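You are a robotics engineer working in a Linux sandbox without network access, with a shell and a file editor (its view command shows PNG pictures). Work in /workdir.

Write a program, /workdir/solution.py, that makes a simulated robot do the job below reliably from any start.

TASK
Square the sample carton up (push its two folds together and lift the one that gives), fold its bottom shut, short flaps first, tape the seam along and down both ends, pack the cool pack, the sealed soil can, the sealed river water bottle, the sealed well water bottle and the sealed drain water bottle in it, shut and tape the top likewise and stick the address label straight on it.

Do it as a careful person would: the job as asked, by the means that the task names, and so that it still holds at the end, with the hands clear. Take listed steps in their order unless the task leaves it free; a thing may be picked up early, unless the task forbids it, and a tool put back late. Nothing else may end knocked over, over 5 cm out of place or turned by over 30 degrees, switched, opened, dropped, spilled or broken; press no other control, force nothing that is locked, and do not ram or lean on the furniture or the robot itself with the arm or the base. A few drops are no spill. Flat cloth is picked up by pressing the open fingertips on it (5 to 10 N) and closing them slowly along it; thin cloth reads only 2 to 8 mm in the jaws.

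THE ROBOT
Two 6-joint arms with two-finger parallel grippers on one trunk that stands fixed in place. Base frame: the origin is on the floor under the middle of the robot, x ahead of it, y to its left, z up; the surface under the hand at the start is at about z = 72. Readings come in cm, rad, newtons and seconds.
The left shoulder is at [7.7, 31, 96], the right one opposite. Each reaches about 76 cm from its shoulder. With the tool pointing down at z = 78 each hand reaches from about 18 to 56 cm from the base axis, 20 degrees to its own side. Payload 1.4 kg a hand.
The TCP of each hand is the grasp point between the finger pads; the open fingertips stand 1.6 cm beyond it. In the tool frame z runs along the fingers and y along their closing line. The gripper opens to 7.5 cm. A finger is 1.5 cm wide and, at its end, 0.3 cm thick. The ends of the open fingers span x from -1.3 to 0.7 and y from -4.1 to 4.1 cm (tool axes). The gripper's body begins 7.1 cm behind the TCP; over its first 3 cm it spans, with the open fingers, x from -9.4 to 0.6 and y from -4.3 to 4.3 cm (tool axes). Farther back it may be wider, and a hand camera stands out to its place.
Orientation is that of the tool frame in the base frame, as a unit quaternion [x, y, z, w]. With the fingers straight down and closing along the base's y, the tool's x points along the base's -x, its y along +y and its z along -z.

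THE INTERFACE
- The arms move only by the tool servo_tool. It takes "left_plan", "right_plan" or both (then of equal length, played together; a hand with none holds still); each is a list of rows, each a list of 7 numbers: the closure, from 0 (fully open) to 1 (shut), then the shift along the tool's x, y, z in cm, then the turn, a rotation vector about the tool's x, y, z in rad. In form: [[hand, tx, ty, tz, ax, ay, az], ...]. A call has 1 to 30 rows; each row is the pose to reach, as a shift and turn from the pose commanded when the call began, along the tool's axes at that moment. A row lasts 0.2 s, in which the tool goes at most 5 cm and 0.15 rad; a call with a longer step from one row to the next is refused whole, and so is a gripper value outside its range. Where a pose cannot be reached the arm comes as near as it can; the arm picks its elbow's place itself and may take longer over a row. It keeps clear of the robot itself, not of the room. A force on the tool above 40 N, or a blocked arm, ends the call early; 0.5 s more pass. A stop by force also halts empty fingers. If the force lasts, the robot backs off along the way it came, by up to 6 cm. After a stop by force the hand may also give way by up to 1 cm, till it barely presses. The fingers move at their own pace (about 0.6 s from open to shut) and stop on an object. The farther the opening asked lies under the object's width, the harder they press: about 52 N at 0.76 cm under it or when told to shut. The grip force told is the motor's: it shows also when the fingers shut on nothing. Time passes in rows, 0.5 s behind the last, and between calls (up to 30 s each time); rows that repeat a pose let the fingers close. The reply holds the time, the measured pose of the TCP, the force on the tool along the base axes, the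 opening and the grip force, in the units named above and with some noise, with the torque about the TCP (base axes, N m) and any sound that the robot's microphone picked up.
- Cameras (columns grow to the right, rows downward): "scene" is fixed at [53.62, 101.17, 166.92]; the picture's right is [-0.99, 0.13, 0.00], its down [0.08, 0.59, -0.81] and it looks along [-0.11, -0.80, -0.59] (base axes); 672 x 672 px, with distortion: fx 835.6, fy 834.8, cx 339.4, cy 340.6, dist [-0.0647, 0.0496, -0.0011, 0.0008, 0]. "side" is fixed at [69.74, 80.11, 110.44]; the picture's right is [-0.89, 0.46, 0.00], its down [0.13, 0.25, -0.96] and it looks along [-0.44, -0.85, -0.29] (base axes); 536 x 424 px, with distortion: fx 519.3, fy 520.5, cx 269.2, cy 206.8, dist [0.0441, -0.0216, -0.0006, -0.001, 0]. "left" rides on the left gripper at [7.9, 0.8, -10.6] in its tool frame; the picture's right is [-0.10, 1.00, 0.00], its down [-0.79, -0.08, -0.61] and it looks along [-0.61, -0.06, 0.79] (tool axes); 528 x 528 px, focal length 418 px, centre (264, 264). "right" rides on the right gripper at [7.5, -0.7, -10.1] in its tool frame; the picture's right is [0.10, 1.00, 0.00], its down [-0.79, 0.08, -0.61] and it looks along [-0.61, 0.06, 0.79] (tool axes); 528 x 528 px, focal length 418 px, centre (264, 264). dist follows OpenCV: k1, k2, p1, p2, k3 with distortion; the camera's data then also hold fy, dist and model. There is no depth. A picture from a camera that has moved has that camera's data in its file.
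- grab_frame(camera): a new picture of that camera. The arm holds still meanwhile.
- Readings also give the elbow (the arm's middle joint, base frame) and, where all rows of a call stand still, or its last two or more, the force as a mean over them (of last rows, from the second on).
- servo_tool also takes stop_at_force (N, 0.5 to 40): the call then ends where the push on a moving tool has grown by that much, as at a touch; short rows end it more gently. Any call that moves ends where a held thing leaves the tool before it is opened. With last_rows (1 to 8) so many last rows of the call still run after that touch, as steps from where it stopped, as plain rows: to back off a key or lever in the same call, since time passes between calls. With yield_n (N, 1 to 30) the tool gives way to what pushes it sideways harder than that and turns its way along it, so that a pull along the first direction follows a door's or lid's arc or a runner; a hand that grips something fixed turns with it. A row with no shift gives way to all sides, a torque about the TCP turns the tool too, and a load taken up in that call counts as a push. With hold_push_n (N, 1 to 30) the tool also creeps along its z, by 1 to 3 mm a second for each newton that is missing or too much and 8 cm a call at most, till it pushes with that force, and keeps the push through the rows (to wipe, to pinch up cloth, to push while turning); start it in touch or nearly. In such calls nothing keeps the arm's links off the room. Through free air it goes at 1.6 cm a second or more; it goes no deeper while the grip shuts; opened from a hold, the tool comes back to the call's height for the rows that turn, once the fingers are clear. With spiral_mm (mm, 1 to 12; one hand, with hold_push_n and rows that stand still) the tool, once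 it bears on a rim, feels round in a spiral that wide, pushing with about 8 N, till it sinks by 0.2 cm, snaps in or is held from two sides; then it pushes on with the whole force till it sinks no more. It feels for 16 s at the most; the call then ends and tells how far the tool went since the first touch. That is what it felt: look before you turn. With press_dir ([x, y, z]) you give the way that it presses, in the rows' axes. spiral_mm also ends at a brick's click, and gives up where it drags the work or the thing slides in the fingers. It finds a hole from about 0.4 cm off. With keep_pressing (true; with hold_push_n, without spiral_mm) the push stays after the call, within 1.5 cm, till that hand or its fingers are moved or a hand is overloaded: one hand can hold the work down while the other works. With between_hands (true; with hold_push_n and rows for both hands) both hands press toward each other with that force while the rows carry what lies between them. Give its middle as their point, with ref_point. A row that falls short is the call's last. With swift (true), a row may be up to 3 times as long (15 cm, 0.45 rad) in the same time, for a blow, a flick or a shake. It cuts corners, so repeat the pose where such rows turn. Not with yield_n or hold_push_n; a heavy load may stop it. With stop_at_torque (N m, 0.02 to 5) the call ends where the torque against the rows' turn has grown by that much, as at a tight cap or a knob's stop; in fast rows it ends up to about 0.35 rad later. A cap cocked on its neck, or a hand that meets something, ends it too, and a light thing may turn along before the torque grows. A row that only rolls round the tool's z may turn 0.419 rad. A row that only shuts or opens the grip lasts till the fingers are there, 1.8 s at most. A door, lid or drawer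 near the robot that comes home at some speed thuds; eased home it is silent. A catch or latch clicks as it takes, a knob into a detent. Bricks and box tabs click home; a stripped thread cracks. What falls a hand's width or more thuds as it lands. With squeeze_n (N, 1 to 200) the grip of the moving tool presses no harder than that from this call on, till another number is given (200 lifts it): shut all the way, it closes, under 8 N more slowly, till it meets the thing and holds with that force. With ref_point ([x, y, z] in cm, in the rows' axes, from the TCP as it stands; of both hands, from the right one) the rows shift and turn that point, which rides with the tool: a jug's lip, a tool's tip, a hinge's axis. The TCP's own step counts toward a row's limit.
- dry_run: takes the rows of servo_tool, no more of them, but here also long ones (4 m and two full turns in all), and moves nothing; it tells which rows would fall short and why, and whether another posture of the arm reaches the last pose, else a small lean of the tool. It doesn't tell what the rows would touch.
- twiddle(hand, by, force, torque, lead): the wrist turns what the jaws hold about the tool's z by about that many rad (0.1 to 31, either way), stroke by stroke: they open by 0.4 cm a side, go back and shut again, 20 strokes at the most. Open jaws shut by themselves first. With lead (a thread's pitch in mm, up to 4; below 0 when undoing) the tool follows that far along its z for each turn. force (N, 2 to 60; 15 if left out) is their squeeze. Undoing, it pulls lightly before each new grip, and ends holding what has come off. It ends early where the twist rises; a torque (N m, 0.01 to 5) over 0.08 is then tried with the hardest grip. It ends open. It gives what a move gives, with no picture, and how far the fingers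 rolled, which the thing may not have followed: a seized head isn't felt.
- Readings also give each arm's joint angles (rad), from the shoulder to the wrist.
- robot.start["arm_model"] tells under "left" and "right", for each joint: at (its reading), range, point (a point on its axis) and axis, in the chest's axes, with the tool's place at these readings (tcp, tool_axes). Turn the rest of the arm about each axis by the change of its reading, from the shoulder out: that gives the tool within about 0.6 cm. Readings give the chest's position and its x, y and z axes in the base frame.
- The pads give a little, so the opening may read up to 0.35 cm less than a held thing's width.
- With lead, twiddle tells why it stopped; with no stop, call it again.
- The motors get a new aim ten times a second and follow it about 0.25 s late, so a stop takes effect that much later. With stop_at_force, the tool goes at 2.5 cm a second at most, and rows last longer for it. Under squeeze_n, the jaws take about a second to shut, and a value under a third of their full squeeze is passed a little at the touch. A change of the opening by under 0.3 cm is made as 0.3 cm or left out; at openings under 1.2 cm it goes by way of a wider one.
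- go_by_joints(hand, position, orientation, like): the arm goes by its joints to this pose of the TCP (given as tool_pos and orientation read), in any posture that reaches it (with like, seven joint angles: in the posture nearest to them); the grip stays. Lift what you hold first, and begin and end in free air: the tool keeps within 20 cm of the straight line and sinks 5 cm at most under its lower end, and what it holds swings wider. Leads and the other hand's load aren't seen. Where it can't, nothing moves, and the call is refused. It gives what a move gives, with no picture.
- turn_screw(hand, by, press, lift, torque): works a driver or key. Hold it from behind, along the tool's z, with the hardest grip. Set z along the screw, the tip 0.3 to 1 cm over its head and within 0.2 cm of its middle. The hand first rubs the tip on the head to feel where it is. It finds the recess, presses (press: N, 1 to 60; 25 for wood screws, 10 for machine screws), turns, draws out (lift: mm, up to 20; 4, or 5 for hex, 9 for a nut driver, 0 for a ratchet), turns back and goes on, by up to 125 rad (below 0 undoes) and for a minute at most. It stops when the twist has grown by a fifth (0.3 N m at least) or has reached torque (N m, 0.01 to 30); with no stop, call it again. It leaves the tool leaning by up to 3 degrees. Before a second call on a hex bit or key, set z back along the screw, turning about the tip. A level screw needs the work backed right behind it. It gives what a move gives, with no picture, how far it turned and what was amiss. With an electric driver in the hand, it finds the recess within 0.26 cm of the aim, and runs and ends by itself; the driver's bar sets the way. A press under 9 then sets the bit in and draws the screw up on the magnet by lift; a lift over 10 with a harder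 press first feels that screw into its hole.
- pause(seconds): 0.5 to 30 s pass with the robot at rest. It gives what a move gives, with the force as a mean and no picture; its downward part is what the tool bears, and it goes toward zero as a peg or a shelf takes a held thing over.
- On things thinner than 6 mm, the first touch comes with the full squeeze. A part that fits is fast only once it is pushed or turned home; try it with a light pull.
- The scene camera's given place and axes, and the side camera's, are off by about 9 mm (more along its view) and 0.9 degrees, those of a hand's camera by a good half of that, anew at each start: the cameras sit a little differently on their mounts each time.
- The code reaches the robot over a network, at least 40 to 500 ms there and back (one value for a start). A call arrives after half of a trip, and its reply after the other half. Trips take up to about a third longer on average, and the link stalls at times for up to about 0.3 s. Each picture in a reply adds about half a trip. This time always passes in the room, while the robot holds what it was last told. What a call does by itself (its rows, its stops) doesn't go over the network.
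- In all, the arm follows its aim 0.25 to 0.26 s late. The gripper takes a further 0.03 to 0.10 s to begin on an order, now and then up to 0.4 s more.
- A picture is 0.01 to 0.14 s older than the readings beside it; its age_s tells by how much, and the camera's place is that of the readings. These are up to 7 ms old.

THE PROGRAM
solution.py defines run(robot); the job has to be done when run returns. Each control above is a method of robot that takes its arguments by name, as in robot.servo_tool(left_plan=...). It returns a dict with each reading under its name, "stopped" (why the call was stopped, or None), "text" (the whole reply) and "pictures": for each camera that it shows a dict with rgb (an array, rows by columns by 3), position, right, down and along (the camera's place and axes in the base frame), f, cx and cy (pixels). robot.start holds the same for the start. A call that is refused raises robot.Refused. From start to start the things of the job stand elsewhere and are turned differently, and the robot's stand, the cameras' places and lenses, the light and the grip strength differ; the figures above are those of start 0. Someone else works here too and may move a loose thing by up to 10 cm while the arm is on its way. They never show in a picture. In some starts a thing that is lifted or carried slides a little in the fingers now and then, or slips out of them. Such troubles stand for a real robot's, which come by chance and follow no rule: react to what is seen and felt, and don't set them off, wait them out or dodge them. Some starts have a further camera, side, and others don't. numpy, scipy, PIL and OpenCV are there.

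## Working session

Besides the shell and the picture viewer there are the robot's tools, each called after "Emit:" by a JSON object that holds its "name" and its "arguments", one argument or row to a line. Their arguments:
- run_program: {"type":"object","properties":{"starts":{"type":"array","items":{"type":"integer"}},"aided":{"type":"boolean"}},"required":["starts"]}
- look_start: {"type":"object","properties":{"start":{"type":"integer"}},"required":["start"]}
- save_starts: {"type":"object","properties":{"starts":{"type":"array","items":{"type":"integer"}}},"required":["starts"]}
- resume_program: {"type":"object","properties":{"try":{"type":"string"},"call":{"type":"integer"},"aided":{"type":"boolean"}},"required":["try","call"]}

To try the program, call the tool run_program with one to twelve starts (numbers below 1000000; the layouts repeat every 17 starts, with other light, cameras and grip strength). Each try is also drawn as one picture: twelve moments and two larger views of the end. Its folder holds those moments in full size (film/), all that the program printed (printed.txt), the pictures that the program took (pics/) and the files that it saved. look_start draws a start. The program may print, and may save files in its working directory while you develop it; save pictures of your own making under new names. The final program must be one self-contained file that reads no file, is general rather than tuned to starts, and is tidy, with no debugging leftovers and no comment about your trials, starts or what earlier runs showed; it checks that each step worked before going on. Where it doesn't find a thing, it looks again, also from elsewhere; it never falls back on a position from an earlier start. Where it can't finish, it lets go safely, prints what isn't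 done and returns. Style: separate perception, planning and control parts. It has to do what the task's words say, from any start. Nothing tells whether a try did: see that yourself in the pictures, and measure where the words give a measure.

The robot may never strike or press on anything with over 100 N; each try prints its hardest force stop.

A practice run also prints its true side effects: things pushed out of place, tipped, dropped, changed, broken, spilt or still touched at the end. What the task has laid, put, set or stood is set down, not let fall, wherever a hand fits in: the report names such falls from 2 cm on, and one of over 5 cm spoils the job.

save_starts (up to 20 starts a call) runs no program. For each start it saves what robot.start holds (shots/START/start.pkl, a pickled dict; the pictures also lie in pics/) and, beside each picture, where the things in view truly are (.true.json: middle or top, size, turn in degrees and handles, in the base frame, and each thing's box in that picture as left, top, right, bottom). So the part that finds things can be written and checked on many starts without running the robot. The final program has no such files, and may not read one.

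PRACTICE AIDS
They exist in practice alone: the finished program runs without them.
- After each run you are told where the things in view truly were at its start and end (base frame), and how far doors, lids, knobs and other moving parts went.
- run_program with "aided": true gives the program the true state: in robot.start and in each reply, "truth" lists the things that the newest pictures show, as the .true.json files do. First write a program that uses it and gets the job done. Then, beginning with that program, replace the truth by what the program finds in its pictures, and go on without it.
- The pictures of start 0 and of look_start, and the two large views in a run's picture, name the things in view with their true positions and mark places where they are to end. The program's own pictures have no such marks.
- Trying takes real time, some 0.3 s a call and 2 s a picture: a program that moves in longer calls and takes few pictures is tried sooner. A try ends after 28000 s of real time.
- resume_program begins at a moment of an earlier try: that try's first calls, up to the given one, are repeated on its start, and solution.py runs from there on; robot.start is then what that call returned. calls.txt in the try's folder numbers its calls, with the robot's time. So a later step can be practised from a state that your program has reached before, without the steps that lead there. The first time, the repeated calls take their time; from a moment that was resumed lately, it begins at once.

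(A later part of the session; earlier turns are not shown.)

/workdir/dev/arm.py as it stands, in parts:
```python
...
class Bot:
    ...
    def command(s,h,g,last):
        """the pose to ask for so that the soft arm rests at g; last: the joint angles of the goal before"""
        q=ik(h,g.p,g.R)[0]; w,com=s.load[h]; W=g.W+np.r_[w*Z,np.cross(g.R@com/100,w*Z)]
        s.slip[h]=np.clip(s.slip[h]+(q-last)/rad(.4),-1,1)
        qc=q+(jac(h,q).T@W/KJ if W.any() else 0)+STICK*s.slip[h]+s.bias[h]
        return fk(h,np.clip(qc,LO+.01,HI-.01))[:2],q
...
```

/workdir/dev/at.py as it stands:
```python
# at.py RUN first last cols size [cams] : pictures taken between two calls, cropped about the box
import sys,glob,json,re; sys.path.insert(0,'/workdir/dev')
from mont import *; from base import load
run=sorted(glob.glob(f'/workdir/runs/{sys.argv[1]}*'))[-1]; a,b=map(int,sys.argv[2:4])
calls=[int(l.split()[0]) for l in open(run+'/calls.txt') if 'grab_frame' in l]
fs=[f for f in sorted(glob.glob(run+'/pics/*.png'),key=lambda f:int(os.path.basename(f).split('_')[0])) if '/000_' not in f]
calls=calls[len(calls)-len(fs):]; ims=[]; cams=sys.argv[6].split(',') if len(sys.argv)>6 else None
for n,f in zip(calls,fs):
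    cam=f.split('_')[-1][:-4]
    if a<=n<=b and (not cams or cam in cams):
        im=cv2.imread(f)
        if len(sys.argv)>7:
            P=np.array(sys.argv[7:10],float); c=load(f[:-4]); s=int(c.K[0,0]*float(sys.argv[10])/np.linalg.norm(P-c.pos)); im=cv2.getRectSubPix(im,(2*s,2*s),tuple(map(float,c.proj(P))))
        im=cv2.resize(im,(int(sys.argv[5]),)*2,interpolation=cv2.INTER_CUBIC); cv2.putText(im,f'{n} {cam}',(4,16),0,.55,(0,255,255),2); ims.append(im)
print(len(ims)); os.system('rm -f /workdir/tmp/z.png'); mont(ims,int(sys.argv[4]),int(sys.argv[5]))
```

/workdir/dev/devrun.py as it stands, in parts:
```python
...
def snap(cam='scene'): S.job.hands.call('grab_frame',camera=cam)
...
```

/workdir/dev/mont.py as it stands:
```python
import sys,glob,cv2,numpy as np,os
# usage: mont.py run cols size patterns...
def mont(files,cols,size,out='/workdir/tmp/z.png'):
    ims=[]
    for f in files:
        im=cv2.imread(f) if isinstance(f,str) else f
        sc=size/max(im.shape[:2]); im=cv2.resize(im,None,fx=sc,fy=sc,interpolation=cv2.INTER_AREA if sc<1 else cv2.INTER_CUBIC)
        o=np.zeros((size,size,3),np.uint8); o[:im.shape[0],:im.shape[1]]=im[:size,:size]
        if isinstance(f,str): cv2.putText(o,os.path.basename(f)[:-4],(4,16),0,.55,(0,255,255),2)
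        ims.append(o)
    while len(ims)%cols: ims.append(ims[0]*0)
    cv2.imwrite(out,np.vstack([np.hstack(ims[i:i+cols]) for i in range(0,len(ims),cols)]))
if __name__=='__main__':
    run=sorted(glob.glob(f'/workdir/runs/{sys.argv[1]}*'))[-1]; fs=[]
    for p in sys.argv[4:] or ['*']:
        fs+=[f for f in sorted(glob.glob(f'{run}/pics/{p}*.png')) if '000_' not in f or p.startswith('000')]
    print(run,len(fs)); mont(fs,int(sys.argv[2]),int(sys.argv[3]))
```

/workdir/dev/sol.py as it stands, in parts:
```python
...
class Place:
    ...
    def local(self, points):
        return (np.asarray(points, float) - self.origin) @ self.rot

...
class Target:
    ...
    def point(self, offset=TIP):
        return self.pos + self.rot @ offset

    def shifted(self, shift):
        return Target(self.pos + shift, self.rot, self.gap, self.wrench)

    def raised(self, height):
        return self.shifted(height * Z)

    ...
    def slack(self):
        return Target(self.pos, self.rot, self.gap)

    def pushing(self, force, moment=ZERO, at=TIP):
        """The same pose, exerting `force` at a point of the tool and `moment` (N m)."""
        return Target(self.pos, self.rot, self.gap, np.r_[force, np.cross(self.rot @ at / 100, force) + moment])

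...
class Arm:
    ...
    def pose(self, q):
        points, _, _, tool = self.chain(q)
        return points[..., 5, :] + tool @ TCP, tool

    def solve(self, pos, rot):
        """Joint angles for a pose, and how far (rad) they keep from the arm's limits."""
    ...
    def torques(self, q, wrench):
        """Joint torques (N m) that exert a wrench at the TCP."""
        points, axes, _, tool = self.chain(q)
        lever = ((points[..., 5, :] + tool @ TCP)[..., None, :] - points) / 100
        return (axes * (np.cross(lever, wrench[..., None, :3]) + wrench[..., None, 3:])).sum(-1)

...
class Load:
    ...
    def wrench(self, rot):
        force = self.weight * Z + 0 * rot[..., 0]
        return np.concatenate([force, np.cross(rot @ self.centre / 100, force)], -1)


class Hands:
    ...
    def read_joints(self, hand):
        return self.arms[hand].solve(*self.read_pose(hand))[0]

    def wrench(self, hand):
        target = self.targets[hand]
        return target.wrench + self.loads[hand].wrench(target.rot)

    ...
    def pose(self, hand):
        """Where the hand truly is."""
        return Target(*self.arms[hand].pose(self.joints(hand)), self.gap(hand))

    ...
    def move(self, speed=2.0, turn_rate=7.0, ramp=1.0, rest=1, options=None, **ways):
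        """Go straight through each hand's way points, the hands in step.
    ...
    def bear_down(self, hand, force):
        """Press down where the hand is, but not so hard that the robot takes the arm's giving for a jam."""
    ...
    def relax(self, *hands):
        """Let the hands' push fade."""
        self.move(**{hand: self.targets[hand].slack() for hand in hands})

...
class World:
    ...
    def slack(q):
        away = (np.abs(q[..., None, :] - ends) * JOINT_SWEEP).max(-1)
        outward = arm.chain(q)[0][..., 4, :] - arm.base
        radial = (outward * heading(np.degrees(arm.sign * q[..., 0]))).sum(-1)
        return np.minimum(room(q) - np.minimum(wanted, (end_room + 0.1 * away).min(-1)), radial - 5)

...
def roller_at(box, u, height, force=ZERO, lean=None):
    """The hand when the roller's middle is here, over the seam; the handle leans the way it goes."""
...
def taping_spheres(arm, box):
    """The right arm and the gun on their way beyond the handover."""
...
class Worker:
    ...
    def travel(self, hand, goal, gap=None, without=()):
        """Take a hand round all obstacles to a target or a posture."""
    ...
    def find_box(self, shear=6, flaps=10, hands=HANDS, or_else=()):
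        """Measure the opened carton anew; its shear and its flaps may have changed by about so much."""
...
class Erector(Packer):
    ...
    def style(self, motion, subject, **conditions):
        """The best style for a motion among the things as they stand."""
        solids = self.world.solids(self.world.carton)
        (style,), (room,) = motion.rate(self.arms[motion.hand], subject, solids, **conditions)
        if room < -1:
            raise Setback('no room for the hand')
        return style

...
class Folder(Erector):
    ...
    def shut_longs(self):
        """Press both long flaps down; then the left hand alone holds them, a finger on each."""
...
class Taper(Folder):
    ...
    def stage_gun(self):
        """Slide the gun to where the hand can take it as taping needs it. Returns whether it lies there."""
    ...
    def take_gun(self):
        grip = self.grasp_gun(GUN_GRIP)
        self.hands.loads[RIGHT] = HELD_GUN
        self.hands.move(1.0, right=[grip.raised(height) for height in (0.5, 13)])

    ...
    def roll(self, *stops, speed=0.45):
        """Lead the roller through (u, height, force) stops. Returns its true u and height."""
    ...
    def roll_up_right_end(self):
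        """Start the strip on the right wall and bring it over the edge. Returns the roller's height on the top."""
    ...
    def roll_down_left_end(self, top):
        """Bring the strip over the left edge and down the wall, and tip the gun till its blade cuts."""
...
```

Emit:
{"name": "resume_program", "arguments": {
  "try": "109_start2",
  "call": 305,
  "aided": true
}}

```text
start 2: the program ran to its end; ended at 1047 s after 195 calls; force stops 3, the hardest at 46 N; side effects: pk carton is still touched; pk gun is still touched; picture: runs/110_start2/film.png
truly, at the start (base frame, cm): sample carton middle [33.2, -16.5, 72.2], turned -104.0 degrees; cool pack middle [47.6, 2.4, 73.2], turned 16.0 degrees; sample carton inside top [28.9, -15.4, 80.3], turned -104.0 degrees; sealed soil can middle [67.9, 14.2, 73.6], turned -102.0 degrees; sealed river water bottle middle [54.5, -6.1, 75.8], turned -73.0 degrees; sealed well water bottle middle [54.8, 12.8, 75.8], turned 154.0 degrees; sealed drain water bottle middle [60.1, -13.7, 75.8], turned -106.0 degrees; address label middle [67.8, -4.5, 79.5], turned -141.0 degrees; sample carton left wall middle [34.1, -13.1, 72.8], turned to 2.0 degrees (shut 90.0, open 0.0); sample carton left top flap middle [42.6, -15.2, 72.8], turned to 0.0 degrees (shut 90.0, open 0.0); sample carton front top flap middle [42.1, -18.7, 72.2], turned to 0.0 degrees (shut 90.0, open 0.0); sample carton left bottom flap middle [25.6, -10.9, 72.8], turned to 0.0 degrees (shut 90.0, open 0.0); sample carton front bottom flap middle [24.4, -14.2, 72.2], turned to 0.0 degrees (shut 90.0, open 0.0); sample carton back wall middle [29.3, -32.0, 73.1], turned to 178.0 degrees (shut 90.0, open 0.0); sample carton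 back top flap middle [38.1, -34.2, 73.1], turned to 0.0 degrees (shut 90.0, open 0.0); sample carton back bottom flap middle [20.4, -29.7, 73.1], turned to 0.0 degrees (shut 90.0, open 0.0)
truly, at the end (base frame, cm): sample carton middle [21.8, 0.8, 84.1], turned -63.0 degrees; cool pack middle [60.1, -31.8, 73.2], turned 41.0 degrees; sample carton inside top [28.4, 5.3, 89.0], turned -63.0 degrees; sealed soil can middle [67.9, 14.2, 73.6], turned -102.0 degrees; sealed river water bottle middle [64.0, 1.9, 75.8], turned -101.0 degrees; sealed well water bottle middle [54.8, 12.8, 75.8], turned 154.0 degrees; sealed drain water bottle middle [62.5, -13.4, 75.8], turned -111.0 degrees; address label middle [67.8, -4.5, 79.5], turned -141.0 degrees; red tape gun middle [30.4, -4.9, 118.9], turned -45.0 degrees; sample carton right bottom flap middle [31.9, -1.6, 91.0], turned to 89.7 degrees (shut 90.0, open 0.0); sample carton front bottom flap middle [24.6, 3.5, 89.4], turned to 89.9 degrees (shut 90.0, open 0.0); sample carton back bottom flap middle [32.2, 6.7, 90.1], turned to 89.4 degrees (shut 90.0, open 0.0); sample carton right wall middle [34.3, -5.9, 87.2], turned to 87.6 degrees (shut 90.0, open 0.0); sample carton left bottom flap middle [25.0, 11.6, 87.7], turned to 89.7 degrees (shut 90.0, open 0.0); sample carton back wall middle [36.6, 7.8, 85.4], turned to 92.4 degrees (shut 90.0, open 0.0); sample carton left wall middle [24.1, 14.5, 82.3], turned to 87.6 degrees (shut 90.0, open 0.0)
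truly, parts that move: sample carton left wall turns from 90 (shut) to 0 (open) degrees: 2 at the start, 2 to 127 on the way, 87.6 at the end; sample carton left top flap turns from 90 (shut) to 0 (open) degrees: 0 at the start, -2.3 to 0.3 on the way, -0.9 at the end; sample carton front top flap turns from 90 (shut) to 0 (open) degrees: 0 at the start, 0 to 2.9 on the way, 0.9 at the end; sample carton left bottom flap turns from 90 (shut) to 0 (open) degrees: 0 at the start, 0 to 133.9 on the way, 89.7 at the end; sample carton front bottom flap turns from 90 (shut) to 0 (open) degrees: 0 at the start, -2.5 to 90.3 on the way, 89.9 at the end; sample carton back wall turns from 90 (shut) to 0 (open) degrees: 178 at the start, 53 to 178 on the way, 92.4 at the end; sample carton back top flap turns from 90 (shut) to 0 (open) degrees: 0 at the start, -1.7 to 1.4 on the way, 1.4 at the end; sample carton back bottom flap turns from 90 (shut) to 0 (open) degrees: 0 at the start, -6.9 to 90.3 on the way, 89.4 at the end
```

```bash
cd /workdir; tp(){ grep "roll:\|Setback\|STOP\|EXP" $1 | sed 's/roll:[0-9]* R [-0-9,]* //; s/ g2.2//; s/| roller//; s/head pan.*\]//' | cut -c1-190; }; tp runs/110_start2/log.txt; rm -f tmp/z.png; python3 - <<'EOF'
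import sys,glob; sys.path.insert(0,'/workdir/dev')
from mont import *
mont(sorted(glob.glob('/workdir/runs/110_start2/film/*.png'))[:12],4,380)
EOF
```

```text
#334 e0.2,0.1,0.3 a1 F-4,5,0  13.1,0.8,-4.9 
#335 e-0.2,0.3,0.4 a2 F-2,2,0  12.5,0.5,0.1  heard: rip
#336 e-0.6,0.6,0.1 a2 F-1,2,0  11.6,0.3,0.9 
#337 e-0.9,0.9,-0.3 a4 F-1,2,0  10.7,0.1,1.0 
#338 e-0.3,-0.1,-0.2 a1 F0,0,-6  10.6,-0.2,1.0  heard: rip
#339 e0.0,-0.3,0.2 a2 F-0,1,-10  4.3,0.1,1.2  heard: rip, rip
#344 e0.8,-0.0,0.2 a3 F0,0,-6  0.6,0.4,0.8  heard: rip, rip
#345 e0.8,0.8,0.0 a1 F0,0,-6  -4.2,1.1,0.9  heard: rip
#346 e0.8,1.0,0.4 a2 F0,0,-6  -10.3,1.3,1.0  heard: snap
Setback the tape does not take
EXP 78 3 0 ||||||||| lift  [2.9 3.4 3.7 3.9 4.6] [-9.4  0.9  1.1] [-0.3 -2.5]
EXP 78 4.5 0 r|r|r|r||r|r|r|r| lift S [4.6 4.7 5.2 5.6 5.9] [-9.1  1.1  1.1] [ 0.1 -2. ]
EXP 78 6 0 r|r|r|r|r|r|r|r|r| lift S [5.7 6.  6.4 6.7 7.2] [-9.5  1.2  1. ] [ 0.2 -2.3]
EXP 78 9 0 r||r|r|r|r|r|r|r| lift S [ 9.5 10.  10.1 10.7 10.9] [-8.8  0.8  0.6] [-0.6 -1.2]
EXP 78 8 5 right hand out of reach, approached as far as the arm can [ 9.5 10.  10.1 10.7 10.9] [0. 0. 0.] [0. 0.]
EXP 78 8 -5 r|r|r|r|r|r|r|r|r| lift S [ 9.   9.4 10.  11.2 12.9] [-9.3  1.1  1. ] [0.2 1.7]
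EXP 78 8 10 right hand out of reach, approached as far as the arm can [ 9.   9.4 10.  11.2 12.9] [0. 0. 0.] [0. 0.]
EXP 78 8 -10 r|r|r|r|r|r|r|r|r| lift S [ 9.   9.4 10.2 11.4 12.1] [-9.3  0.9  1.3] [0.1 7. ]
EXP 45 3 0 ||||||||| lift  [3.1 3.5 5.4 5.9 6.7] [-8.8 -0.6  1.2] [0.9 0.2]
EXP 45 5 0 r||r|r|r||||| lift S [5.2 5.7 7.5 7.9 8.3] [-9.  -0.2  1.3] [ 0.7 -0.7]
EXP 45 8 8 rS||||||||| lift  [1.6 2.8 3.6 5.  7.4] [-8.7 -1.6 -1.1] [-0.4 -5.7]
EXP 45 8 -8 ||||||||| lift  [1.6 2.1 2.8 3.7 5.1] [-10.   -1.9  -1.8] [ 1.4 11.7]
```

View /workdir/tmp/z.png

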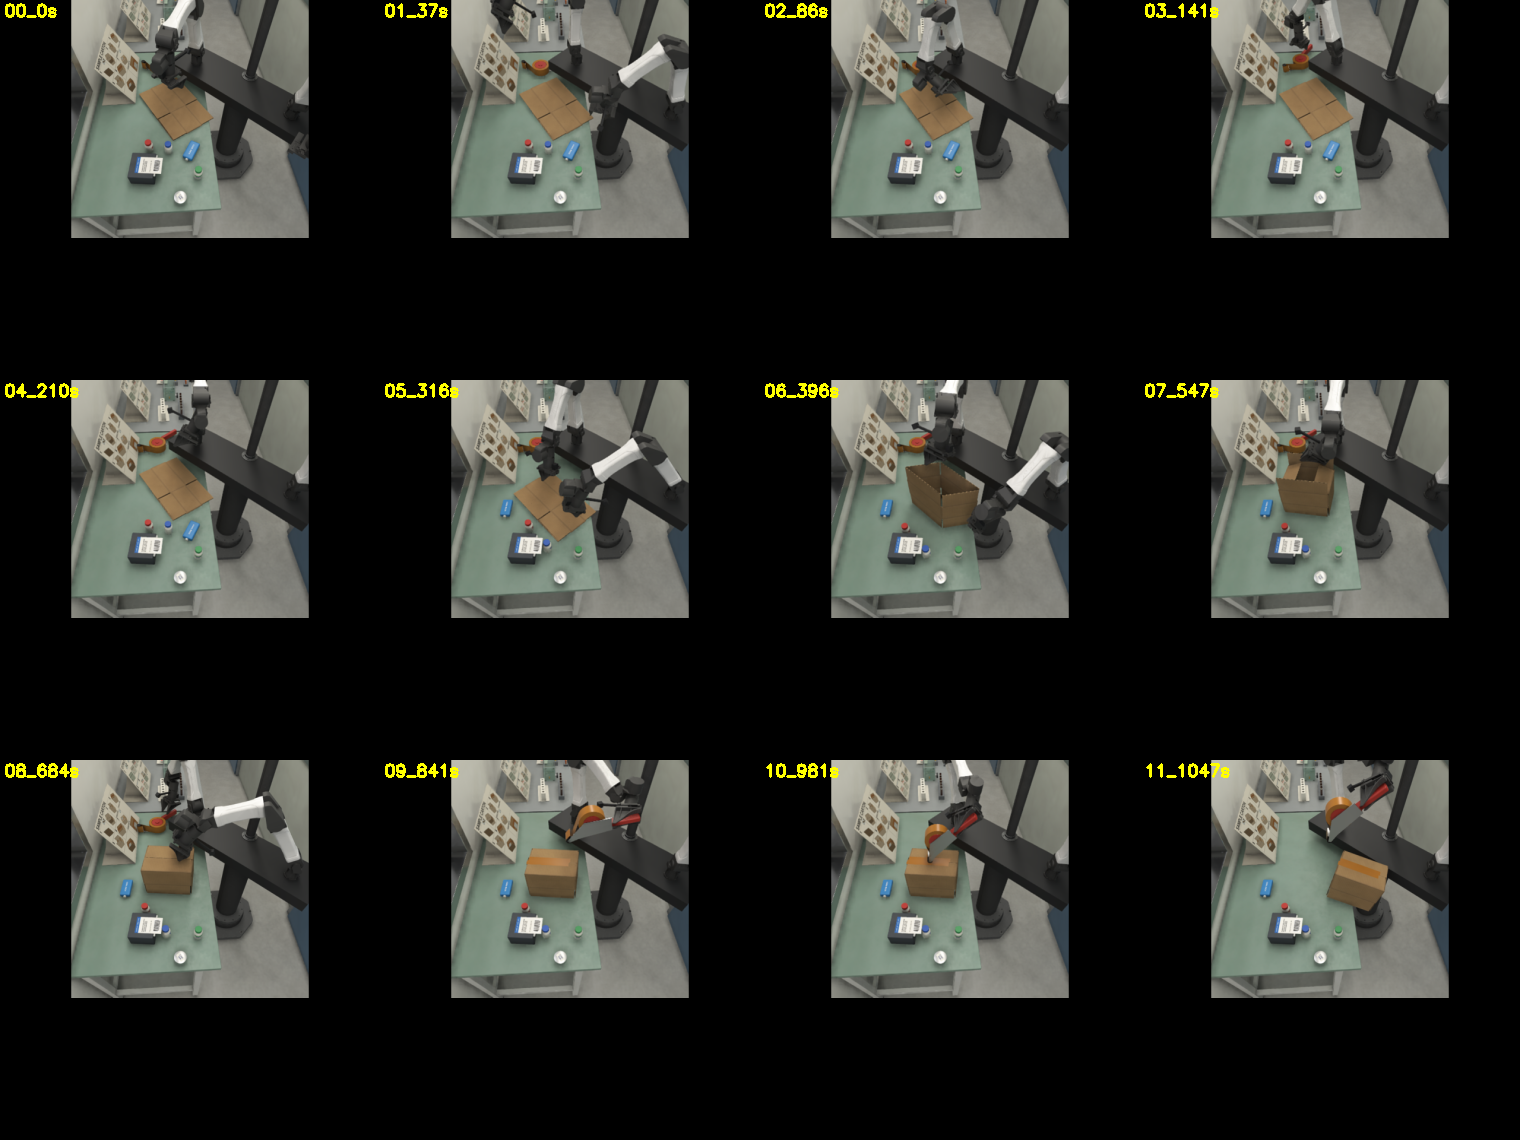

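```bash
cd /workdir; cat > dev/once.py <<'EOF'
def exp(j,w,hands,**G):
    j.stage_gun(); j.shut_longs(); j.find_box(2,2,(RIGHT,)); j.take_gun()
    box=w.carton; out=sys.stdout; arm=j.arms[RIGHT]
    above, pin = j.way(PIN_DOWN, box, other=taping_spheres(arm, box)); print('pin',box.place.local(pin.point()),j.style(PIN_DOWN, box, other=taping_spheres(arm, box)))
    def force():
        q=hands.read_joints(RIGHT); t=hands.targets[RIGHT]
        tau=(arm.solve(*hands.command[RIGHT])[0]-q-STICTION*hands.drag[RIGHT])*STIFFNESS-arm.torques(q,hands.loads[RIGHT].wrench(t.rot))
        J=np.array([arm.torques(q,t.slack().pushing(a,at=HELD_ROLLER).wrench) for a in box.place.rot.T]).T; W=1/(STICTION*STIFFNESS)
        return np.linalg.lstsq(J*W[:,None],tau*W,rcond=None)[0]
    for n,F in enumerate((6,6,9,9)):
        sys.stdout=open('/dev/null','w'); s=''
        try:
            holder = hands.targets[LEFT].slack()
            j.travel(RIGHT, roller_at(box, ROLLER_U + 4, -TAPE_DOWN), without=(w.gun,))
            top=j.roll_up_right_end()
            j.roll((HANDOVER_U + 3, top, -F*Z - 0.7 * X), (HANDOVER_U, top, -10 * Z - 0.7 * X))
            if n==0:
                hands.move(1.2, left=[holder, holder.raised(4), above, pin.raised(1.5)]); hands.move(CREEP, left=[pin, pin.pushing(-3 * Z)]); hands.bear_down(LEFT, 16)
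            for u in (2.5,1,-0.5,-2,-3,-4,-6,-8,-10):
                hands.sounds=''; j.roll((u,top,-F*Z),speed=0.7)
                s+=f"\n  {u} {'r'*hands.sounds.count('rip')+'S'*hands.sounds.count('snap'):2} F{force()} p{box.place.local(hands.pose(RIGHT).point(HELD_ROLLER))-box.top*Z} L{hands.lag(LEFT)}"*(n%2==0 or u<-1)
            sys.stdout=out; print('EXP',F,top,s); s=''
            hands.sounds='rip'; j.roll_down_left_end(top)
        except Setback as e: sys.stdout=out; print('EXP',s,e); hands.relax(RIGHT); hands.move(right=hands.targets[RIGHT].shifted(-3*box.place.u))
        hands.move(1.5,right=hands.targets[RIGHT].raised(20))
    snap()
exp(j,w,hands); raise Done
EOF
```

```text
(no output)
```

Emit:
{"name": "resume_program", "arguments": {
  "try": "109_start2",
  "call": 305,
  "aided": true
}}

```text
start 2: the program ran to its end; ended at 753 s after 48 calls; force stops 0; side effects: pk carton back bottom is still touched; pk carton front bottom is still touched; picture: runs/111_start2/film.png
truly, at the start (base frame, cm): sample carton middle [33.2, -16.5, 72.2], turned -104.0 degrees; cool pack middle [47.6, 2.4, 73.2], turned 16.0 degrees; sample carton inside top [28.9, -15.4, 80.3], turned -104.0 degrees; sealed soil can middle [67.9, 14.2, 73.6], turned -102.0 degrees; sealed river water bottle middle [54.5, -6.1, 75.8], turned -73.0 degrees; sealed well water bottle middle [54.8, 12.8, 75.8], turned 154.0 degrees; sealed drain water bottle middle [60.1, -13.7, 75.8], turned -106.0 degrees; address label middle [67.8, -4.5, 79.5], turned -141.0 degrees; sample carton left wall middle [34.1, -13.1, 72.8], turned to 2.0 degrees (shut 90.0, open 0.0); sample carton left top flap middle [42.6, -15.2, 72.8], turned to 0.0 degrees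 (shut 90.0, open 0.0); sample carton front top flap middle [42.1, -18.7, 72.2], turned to 0.0 degrees (shut 90.0, open 0.0); sample carton left bottom flap middle [25.6, -10.9, 72.8], turned to 0.0 degrees (shut 90.0, open 0.0); sample carton front bottom flap middle [24.4, -14.2, 72.2], turned to 0.0 degrees (shut 90.0, open 0.0); sample carton back wall middle [29.3, -32.0, 73.1], turned to 178.0 degrees (shut 90.0, open 0.0); sample carton back top flap middle [38.1, -34.2, 73.1], turned to 0.0 degrees (shut 90.0, open 0.0); sample carton back bottom flap middle [20.4, -29.7, 73.1], turned to 0.0 degrees (shut 90.0, open 0.0)
truly, at the end (base frame, cm): sample carton middle [35.0, -24.7, 85.1], turned -49.0 degrees; cool pack middle [60.1, -31.8, 73.2], turned 41.0 degrees; sample carton inside top [41.1, -19.3, 89.6], turned -49.0 degrees; sealed soil can middle [67.9, 14.2, 73.6], turned -102.0 degrees; sealed river water bottle middle [64.0, 1.9, 75.8], turned -101.0 degrees; sealed well water bottle middle [54.8, 12.8, 75.8], turned 154.0 degrees; sealed drain water bottle middle [62.5, -13.4, 75.8], turned -111.0 degrees; address label middle [67.8, -4.5, 79.5], turned -141.0 degrees; sample carton left bottom flap middle [36.2, -14.0, 89.9], turned to 89.3 degrees (shut 90.0, open 0.0); sample carton front bottom flap middle [37.9, -22.2, 91.5], turned to 71.6 degrees (shut 90.0, open 0.0); sample carton back bottom flap middle [44.7, -17.0, 91.2], turned to 76.6 degrees (shut 90.0, open 0.0); sample carton left wall middle [33.6, -10.8, 85.1], turned to 87.6 degrees (shut 90.0, open 0.0); sample carton back wall middle [47.7, -14.4, 85.1], turned to 92.4 degrees (shut 90.0, open 0.0); sample carton right bottom flap middle [46.5, -25.2, 89.9], turned to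 89.4 degrees (shut 90.0, open 0.0); sample carton left top flap middle [33.6, -10.7, 76.4], turned to -1.0 degrees (shut 90.0, open 0.0); sample carton right wall middle [49.0, -28.3, 85.1], turned to 87.6 degrees (shut 90.0, open 0.0)
truly, parts that move: sample carton left wall turns from 90 (shut) to 0 (open) degrees: 2 at the start, 2 to 88 on the way, 87.6 at the end; sample carton left top flap turns from 90 (shut) to 0 (open) degrees: 0 at the start, -1.1 to 0 on the way, -1 at the end; sample carton front top flap turns from 90 (shut) to 0 (open) degrees: 0 at the start, 0 to 0.8 on the way, 0.7 at the end; sample carton left bottom flap turns from 90 (shut) to 0 (open) degrees: 0 at the start, 0 to 90 on the way, 89.3 at the end; sample carton front bottom flap turns from 90 (shut) to 0 (open) degrees: 0 at the start, 0 to 90.3 on the way, 71.6 at the end; sample carton back wall turns from 90 (shut) to 0 (open) degrees: 178 at the start, 92 to 178 on the way, 92.4 at the end; sample carton back top flap turns from 90 (shut) to 0 (open) degrees: 0 at the start, 0 to 0 on the way, 0 at the end; sample carton back bottom flap turns from 90 (shut) to 0 (open) degrees: 0 at the start, 0 to 90.3 on the way, 76.6 at the end
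```

```bash
cd /workdir; tail -32 runs/111_start2/log.txt | cut -c1-170; cat runs/111_start2/printed.txt | tail
```

```text
#311 approach:2256 R 37,-25,101 e0.3,0.3,-0.6 a2 g0.0 
#312 approach:2256 R 37,-25,101 e0.3,0.0,-0.7 a0 g0.0 
#316 shut_longs:2856 L 42,-12,97 e-0.3,-0.0,-0.2 a1 g5.6 | R 37,-25,96 e0.6,-0.0,-0.5 a1 g0.0 
#317 shut_longs:2858 L 37,-14,91 e-0.4,-1.0,0.4 a3 g5.6 F-0,-0,-7 | R 41,-23,91 e1.2,0.2,-0.1 a1 g0.0 F0,0,-7 
#318 bear_down:731 L 37,-14,91 e-0.3,-1.0,0.5 a2 g5.6 F0,0,-14 
#319 shut_longs:2860 R 39,-29,96 e0.5,-0.1,-0.5 a1 g0.0 
#321 look_at:2297 R 29,-20,111 e0.1,0.2,-0.7 a2 g7.5 
#322 look_at:2297 R 29,-20,112 e0.2,0.1,-0.6 a2 g7.5 
   box  [ 40.3 -18.7 -49.1  88.2  90.   90.6  90.   90. ] err [-0.2 -0.2 -0.1  0.4  0.   0.3  0.  -0.3] (np.float64(1.003154574132492), 2)
#324 grasp_gun:2872 R 6,-58,79 e0.8,1.6,-2.1 a3 g4.4 
#325 grasp_gun:2872 R 6,-58,79 e-0.1,0.4,-0.6 a0 g4.4 
#328 grasp_gun:2875 R 7,-58,73 e-0.2,-0.0,-0.3 a1 g4.4 
#329 grasp_gun:2877 R 7,-58,73 e-0.2,-0.1,-0.3 a0 g2.2 
#330 take_gun:2923 R 7,-58,86 e0.1,0.3,-0.5 a1 g2.2 | roller 22.5,-39.1,-3.1 
pin [-4.5  5.8 18.4] (-4.5, -50, 26, -80)
EXP  stopped in row 13 (right hand): the held thing left the tool; the commanded pose is now the measured one
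#332 todo R 21,-62,95 e0.8,0.3,0.5 a3 g0.0 | roller 15.9,-23.8,2.8 
#333 todo R 19,-60,95 e0.8,-0.1,1.3 a3 g0.0 | roller 13.6,-24.0,3.4 
#334 todo R 19,-60,115 e0.7,0.4,1.1 a3 g0.0 | roller 13.1,-23.7,23.3 
EXP  the roller has left the seam
#338 todo R 51,-27,104 e0.0,0.3,1.0 a2 g0.0 | roller 13.3,0.7,-4.2 
#339 todo R 49,-25,104 e0.5,-0.1,1.9 a4 g0.0 | roller 11.6,1.1,-3.3 
#340 todo R 49,-25,124 e0.1,-0.0,1.8 a4 g0.0 | roller 11.3,1.0,16.5 
EXP  the roller has left the seam
#344 todo R 51,-27,104 e0.1,0.4,0.2 a1 g0.0 | roller 13.1,0.7,-5.1 
#345 todo R 49,-25,104 e0.5,0.1,1.0 a3 g0.0 | roller 11.1,0.9,-4.2 
#346 todo R 49,-25,124 e0.6,0.1,0.7 a2 g0.0 | roller 11.0,1.0,15.5 
EXP  the roller has left the seam
#350 todo R 51,-27,104 e-0.1,0.4,-0.2 a0 g0.0 | roller 12.7,0.3,-5.4 
#351 todo R 49,-25,104 e0.6,0.0,0.8 a2 g0.0 | roller 11.1,0.8,-4.5 
#352 todo R 49,-25,124 e0.6,0.1,0.6 a3 g0.0 | roller 11.2,0.9,15.4 
== checkpoint 353 end t=753
```

```bash
cd /workdir; rm -f tmp/z.png; python3 - <<'EOF'
import sys,glob; sys.path.insert(0,'/workdir/dev')
from mont import *
fs=sorted(glob.glob('/workdir/runs/111_start2/film/*.png')); print([f.split('/')[-1] for f in fs])
mont([cv2.imread(f)[:,:] for f in fs[4:12]],4,380)
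EOF
sed -n '329,334p' runs/111_start2/calls.txt; tail -3 runs/111_start2/calls.txt; grep -h -A3 "left the tool" runs/*/log.txt | grep -c "left the tool"
```

```text
['00_634s.png', '01_635s.png', '02_635s.png', '03_656s.png', '04_668s.png', '05_668s.png', '06_683s.png', '07_683s.png', '08_719s.png', '09_753s.png', '10_753s.png', '11_753s.png']
329 687.3 s servo_tool
330 690.9 s servo_tool
331 694.6 s servo_tool
332 695.6 s servo_tool
333 696.8 s servo_tool
334 700.4 s servo_tool
351 749.3 s servo_tool
352 752.9 s servo_tool
353 753.0 s grab_frame
15
```

View /workdir/tmp/z.png

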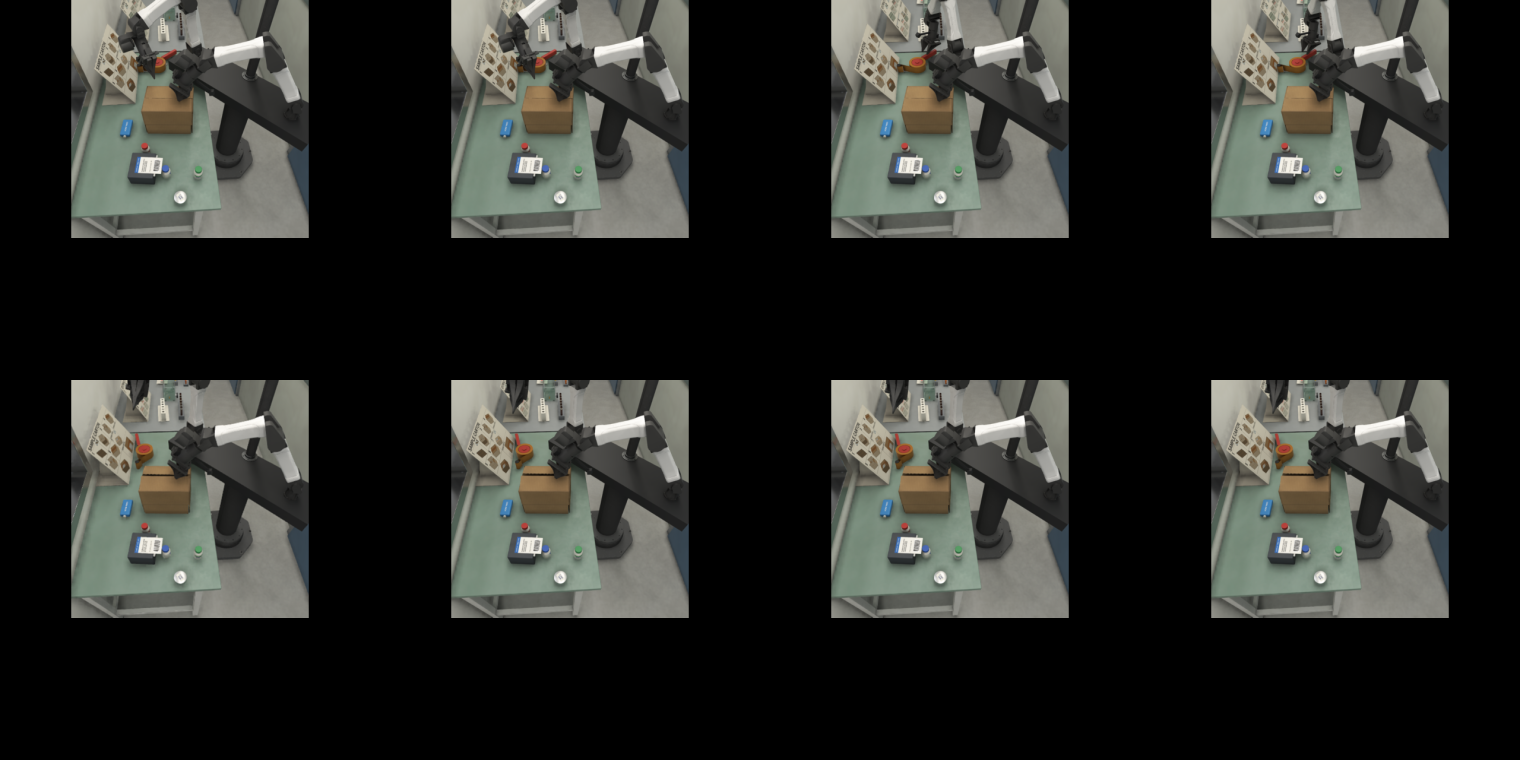

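```bash
cd /workdir; grep "left the tool" runs/*/log.txt | grep -v "Trying\|Setback" | sed 's/runs.//; s/.log.txt//; s/STOP stopped in//; s/the held thing.*//' | cut -c1-140; cat src/k_items.py
```

```text
027_start7:#71  L p40.4,8.7,95.8 d1.6,7.4,1.5 a23 F-1,2,2 g3.1 | R p41.9,-6.4,95.0 d3.5,-6.0,0.4 a20 F-2,-2,1 g3.0 stopped in row 2 (left ha
027_start7:#81  L p35.4,9.7,84.8 d-0.2,-2.4,0.3 a5 F-2,-2,1 g0.0 stopped in row 7 (left hand): 
075_start0:#64 set_item:2286 R 65,-29,85 e-17.2,35.9,1.3 a29 g0.0  row 4 (right hand): 
075_start0:sol.Stopped: stopped in row 4 (right hand): 
091_start0:#275 lay_gun:2664 R 44,-50,104 e7.1,21.5,15.1 a44 g0.0 | roller 18.0,2.5,9.9  row 21 (right hand): 
091_start0:sol.Stopped: stopped in row 21 (right hand): 
099_start0:#368 take_item:2328 L 56,16,82 e0.3,-0.0,-0.4 a1 g0.0  row 6 (left hand): 
099_start0:sol.Stopped: stopped in row 6 (left hand): 
100_start0:#352 take_item:2329 R 28,-26,82 e0.6,0.1,0.3 a1 g0.0  row 7 (right hand): 
108_start2:#194 raise_by_flap:2652 R 45,-17,96 e-2.9,-2.2,2.9 a7 g0.0  row 16 (right hand): 
109_start4:#79 take_item:2471 L 49,15,82 e0.0,-0.4,0.1 a1 g0.0  row 7 (left hand): 
111_start2:EXP  stopped in row 13 (right hand): 

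class Packer(Worker):
    """Moving the items about."""

    def take_item(self, carry):
        """Pick an item up. Returns False if it no longer stands where the carry was planned for."""
        hands, item, hand = self.hands, carry.item, carry.hand
        self.park(OTHER[hand])
        self.travel(hand, carry.pick().raised(HOVER[0]).backed(HOVER[1]))
        place = sight(item, self.eyes.take(hand)) or self.confirm(item, hand)
        moved, item.place = place.distance(item.place), place
        if moved > 2:
            return False
        grip = carry.pick()
        hands.move(1.5, **{hand: [grip.raised(HOVER[0] / 2).backed(HOVER[1] / 2), grip]})
        hands.settle(hand)
        hands.grip(hand, 0)
        if abs(hands.gap(hand) - item.width) > 0.7:
            raise Setback(f'the {item.name} is not in the fingers')
        hands.loads[hand] = item_load(item, grip)
        hands.move(1.5, **{hand: grip.raised(9).opened(0)})
        return True

    def set_item(self, carry, in_box):
        hands, item, hand, end = self.hands, carry.item, carry.hand, carry.setting().opened(0)
        inward = (self.world.carton.place.origin - carry.foot) * [0.14, 0.14, 0]
        way = [end.raised(19).shifted(inward), end.raised(10).shifted(inward), end.raised(5)] if in_box else [end.raised(9)]
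        self.travel(hand, way[0], without=(item,))
        hands.move(**{hand: way + [end.raised(1.2)]})
        hands.settle(hand)
        if hands.gap(hand) < item.width - 0.8:
            raise Setback(f'the {item.name} has slipped out')
        hands.move(CREEP, **{hand: end.raised(0 if in_box else -0.4)})
        hands.loads[hand] = Load()
        item.place = Place(*carry.foot[:2], carry.set_head)
        item.place.origin[2] = carry.foot[2]
        gap = item.width + (1.2 if in_box else GRIP_SLACK)
        hands.move(**{hand: end})
        hands.grip(hand, gap)
        away = way[::-1] if in_box else [end.raised(HOVER[0]).backed(HOVER[1])]
        hands.move(2.5, **{hand: [target.opened(gap) for target in away]})

    def regain(self, carry):
        """After a setback: put the item back if it is still held, and find it again."""
        hands, item, hand = self.hands, carry.item, carry.hand
        if hands.loads[hand].weight and hands.gap(hand) > item.width - 0.8:
            self.withdraw(hand)
            self.travel(hand, carry.pick().opened(0).raised(9), without=(item,))
            hands.move(**{hand: carry.pick().opened(0).raised(1.2)})
            hands.move(CREEP, **{hand: carry.pick().opened(0)})
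        if hands.loads[hand].weight:
            hands.loads[hand] = Load()
            item.place = Place(*hands.pose(hand).pos[:2], item.place.yaw)
        hands.grip(hand, item.width + GRIP_SLACK)
        hands.move(**{hand: hands.targets[hand].raised(max(0, TABLE_Z + 12 - hands.targets[hand].pos[2]))})
        self.find(item, turns=90)

    def bring(self, item, goal_for, zone=NO_SPHERES, pinned=()):
        """Bring an item to a goal, by way of another spot if need be; items in the way are moved first."""
        world = self.world
        for _ in range(8):
            goal = goal_for(item)
            carry = plan_bringing(world, self.arms, item, goal, pinned)
            if carry is None:
                break
            blockers = carry.blockers(world, self.arms)
            if blockers and len(pinned) < 2:
                self.put_aside(blockers[0], np.vstack([zone, carry.sweep(self.arms)]), (*pinned, item))
                continue
            try:
                if self.take_item(carry):
                    self.set_item(carry, goal.in_box and carry.final)
                    if carry.final:
                        return
            except Setback as setback:
                print(f'Trying again: {setback}')
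                self.regain(carry)
        raise Setback(f'no way to move the {item.name}')

    def put_aside(self, item, zone, pinned=()):
        box = Box(self.work, 90).upright().solids()
        self.bring(item, lambda _: table_goal(self.world, self.arms, item, zone, item.place.origin, box), zone, pinned)

    def clear(self, zone):
        """Move all items out of the spheres that the work needs."""
        for _ in range(8):
            for item in in_the_way(self.world, zone)[:1]:
                self.put_aside(item, zone)

    def pack(self):
        world = self.world
        while world.items:
            item = world.items[0]
            self.bring(item, lambda _: box_goal(world, self.arms, item))
            world.packed.append(world.items.pop(0))
        self.park(*HANDS)
        self.find_box(1, 6)
```

```bash
cd /workdir; ls runs/091_start0; tail -8 runs/091_start0/log.txt | cut -c1-250; rm -f tmp/z.png; python3 - <<'EOF'
import sys,glob; sys.path.insert(0,'/workdir/dev')
from mont import *
fs=sorted(glob.glob('/workdir/runs/091_start0/film/*.png')); print([f.split('/')[-1] for f in fs])
mont([cv2.imread(f)[:300,90:390] for f in fs[8:12]],4,380)
EOF
```

```text
calls.txt
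film
film.png
free.pkl
log.txt
pics
printed.txt
sol_copy.py
solution.py
state
todo_copy.py
ABORT   File "/workdir/dev/devrun.py", line 21, in send
    try: _send(s,rows,opt)
         ~~~~~^^^^^^^^^^^^
  File "/workdir/dev/sol.py", line 799, in send
    raise Stopped(trouble)
sol.Stopped: stopped in row 21 (right hand): the held thing left the tool; the commanded pose is now the measured one

== checkpoint 276 end t=709
['00_612s.png', '01_613s.png', '02_613s.png', '03_649s.png', '04_649s.png', '05_683s.png', '06_683s.png', '07_704s.png', '08_704s.png', '09_709s.png', '10_709s.png', '11_709s.png']
```

View /workdir/tmp/z.png

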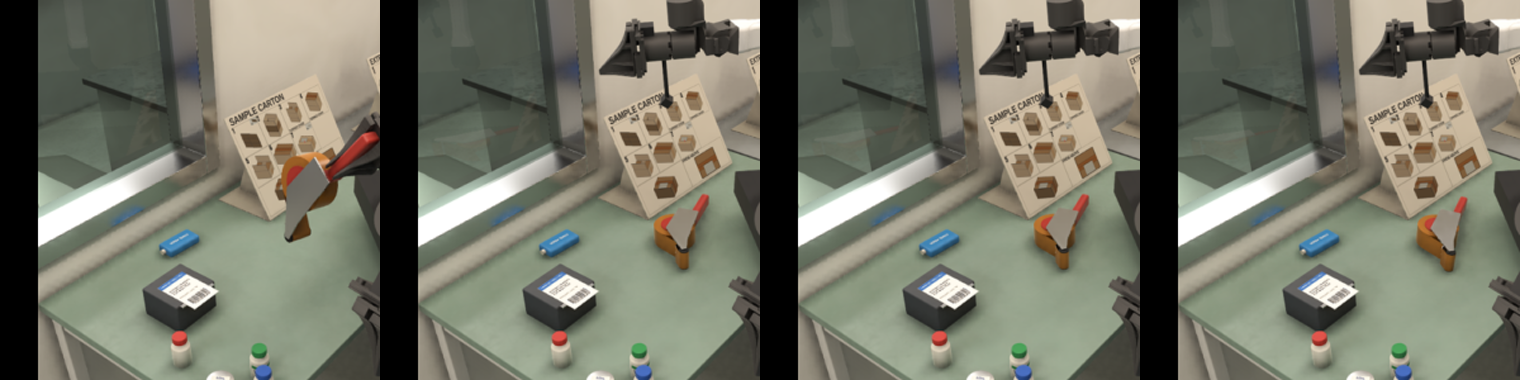

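```bash
cd /workdir
sed -i 's/j.take_gun()/j.take_gun(); hands.move(right=hands.targets[RIGHT].raised(1))/' dev/once.py
```

```text
(no output)
```

Emit:
{"name": "resume_program", "arguments": {
  "try": "109_start2",
  "call": 305,
  "aided": true
}}

```text
start 2: the program ran to its end; ended at 686 s after 24 calls; force stops 1, the hardest at 40 N; side effects: pk gun was pushed out of place; pk carton back bottom is still touched; pk carton front bottom is still touched; picture: runs/112_start2/film.png
truly, at the start (base frame, cm): sample carton middle [33.2, -16.5, 72.2], turned -104.0 degrees; cool pack middle [47.6, 2.4, 73.2], turned 16.0 degrees; sample carton inside top [28.9, -15.4, 80.3], turned -104.0 degrees; sealed soil can middle [67.9, 14.2, 73.6], turned -102.0 degrees; sealed river water bottle middle [54.5, -6.1, 75.8], turned -73.0 degrees; sealed well water bottle middle [54.8, 12.8, 75.8], turned 154.0 degrees; sealed drain water bottle middle [60.1, -13.7, 75.8], turned -106.0 degrees; address label middle [67.8, -4.5, 79.5], turned -141.0 degrees; sample carton left wall middle [34.1, -13.1, 72.8], turned to 2.0 degrees (shut 90.0, open 0.0); sample carton left top flap middle [42.6, -15.2, 72.8], turned to 0.0 degrees (shut 90.0, open 0.0); sample carton front top flap middle [42.1, -18.7, 72.2], turned to 0.0 degrees (shut 90.0, open 0.0); sample carton left bottom flap middle [25.6, -10.9, 72.8], turned to 0.0 degrees (shut 90.0, open 0.0); sample carton front bottom flap middle [24.4, -14.2, 72.2], turned to 0.0 degrees (shut 90.0, open 0.0); sample carton back wall middle [29.3, -32.0, 73.1], turned to 178.0 degrees (shut 90.0, open 0.0); sample carton back top flap middle [38.1, -34.2, 73.1], turned to 0.0 degrees (shut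 90.0, open 0.0); sample carton back bottom flap middle [20.4, -29.7, 73.1], turned to 0.0 degrees (shut 90.0, open 0.0)
truly, at the end (base frame, cm): sample carton middle [34.8, -24.7, 85.1], turned -50.0 degrees; cool pack middle [60.1, -31.8, 73.2], turned 41.0 degrees; sample carton inside top [41.1, -19.5, 89.6], turned -50.0 degrees; sealed soil can middle [67.9, 14.2, 73.6], turned -102.0 degrees; sealed river water bottle middle [64.0, 1.9, 75.8], turned -101.0 degrees; sealed well water bottle middle [54.8, 12.8, 75.8], turned 154.0 degrees; sealed drain water bottle middle [62.5, -13.4, 75.8], turned -111.0 degrees; address label middle [67.8, -4.5, 79.5], turned -141.0 degrees; sample carton left bottom flap middle [36.4, -13.9, 89.9], turned to 89.4 degrees (shut 90.0, open 0.0); sample carton front bottom flap middle [37.9, -22.1, 91.2], turned to 76.6 degrees (shut 90.0, open 0.0); red tape gun middle [11.1, -56.4, 74.9], turned -3.0 degrees; sample carton back bottom flap middle [44.7, -17.3, 90.9], turned to 80.9 degrees (shut 90.0, open 0.0); sample carton left wall middle [33.9, -10.7, 85.1], turned to 87.6 degrees (shut 90.0, open 0.0); sample carton back wall middle [47.8, -14.7, 85.1], turned to 92.4 degrees (shut 90.0, open 0.0); sample carton right bottom flap middle [46.3, -25.5, 89.9], turned to 89.5 degrees (shut 90.0, open 0.0); sample carton left top flap middle [33.9, -10.6, 76.4], turned to -1.1 degrees (shut 90.0, open 0.0)
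truly, parts that move: sample carton left wall turns from 90 (shut) to 0 (open) degrees: 2 at the start, 2 to 88 on the way, 87.6 at the end; sample carton left top flap turns from 90 (shut) to 0 (open) degrees: 0 at the start, -1.1 to 0 on the way, -1.1 at the end; sample carton front top flap turns from 90 (shut) to 0 (open) degrees: 0 at the start, 0 to 0.8 on the way, 0.5 at the end; sample carton left bottom flap turns from 90 (shut) to 0 (open) degrees: 0 at the start, 0 to 90 on the way, 89.4 at the end; sample carton front bottom flap turns from 90 (shut) to 0 (open) degrees: 0 at the start, 0 to 90.3 on the way, 76.6 at the end; sample carton back wall turns from 90 (shut) to 0 (open) degrees: 178 at the start, 92 to 178 on the way, 92.4 at the end; sample carton back top flap turns from 90 (shut) to 0 (open) degrees: 0 at the start, 0 to 0 on the way, 0 at the end; sample carton back bottom flap turns from 90 (shut) to 0 (open) degrees: 0 at the start, 0 to 90.3 on the way, 80.9 at the end
ABORT   File "/workdir/dev/devrun.py", line 22, in send
    try: _send(s,rows,opt)
         ~~~~~^^^^^^^^^^^^
  File "/workdir/dev/sol.py", line 806, in send
    raise Stopped(trouble)
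sol.Stopped: stopped in row 8 (right hand): the force on the tool passed its limit at 40 N (the readings are from after the stop); the commanded pose is now the measured one
```

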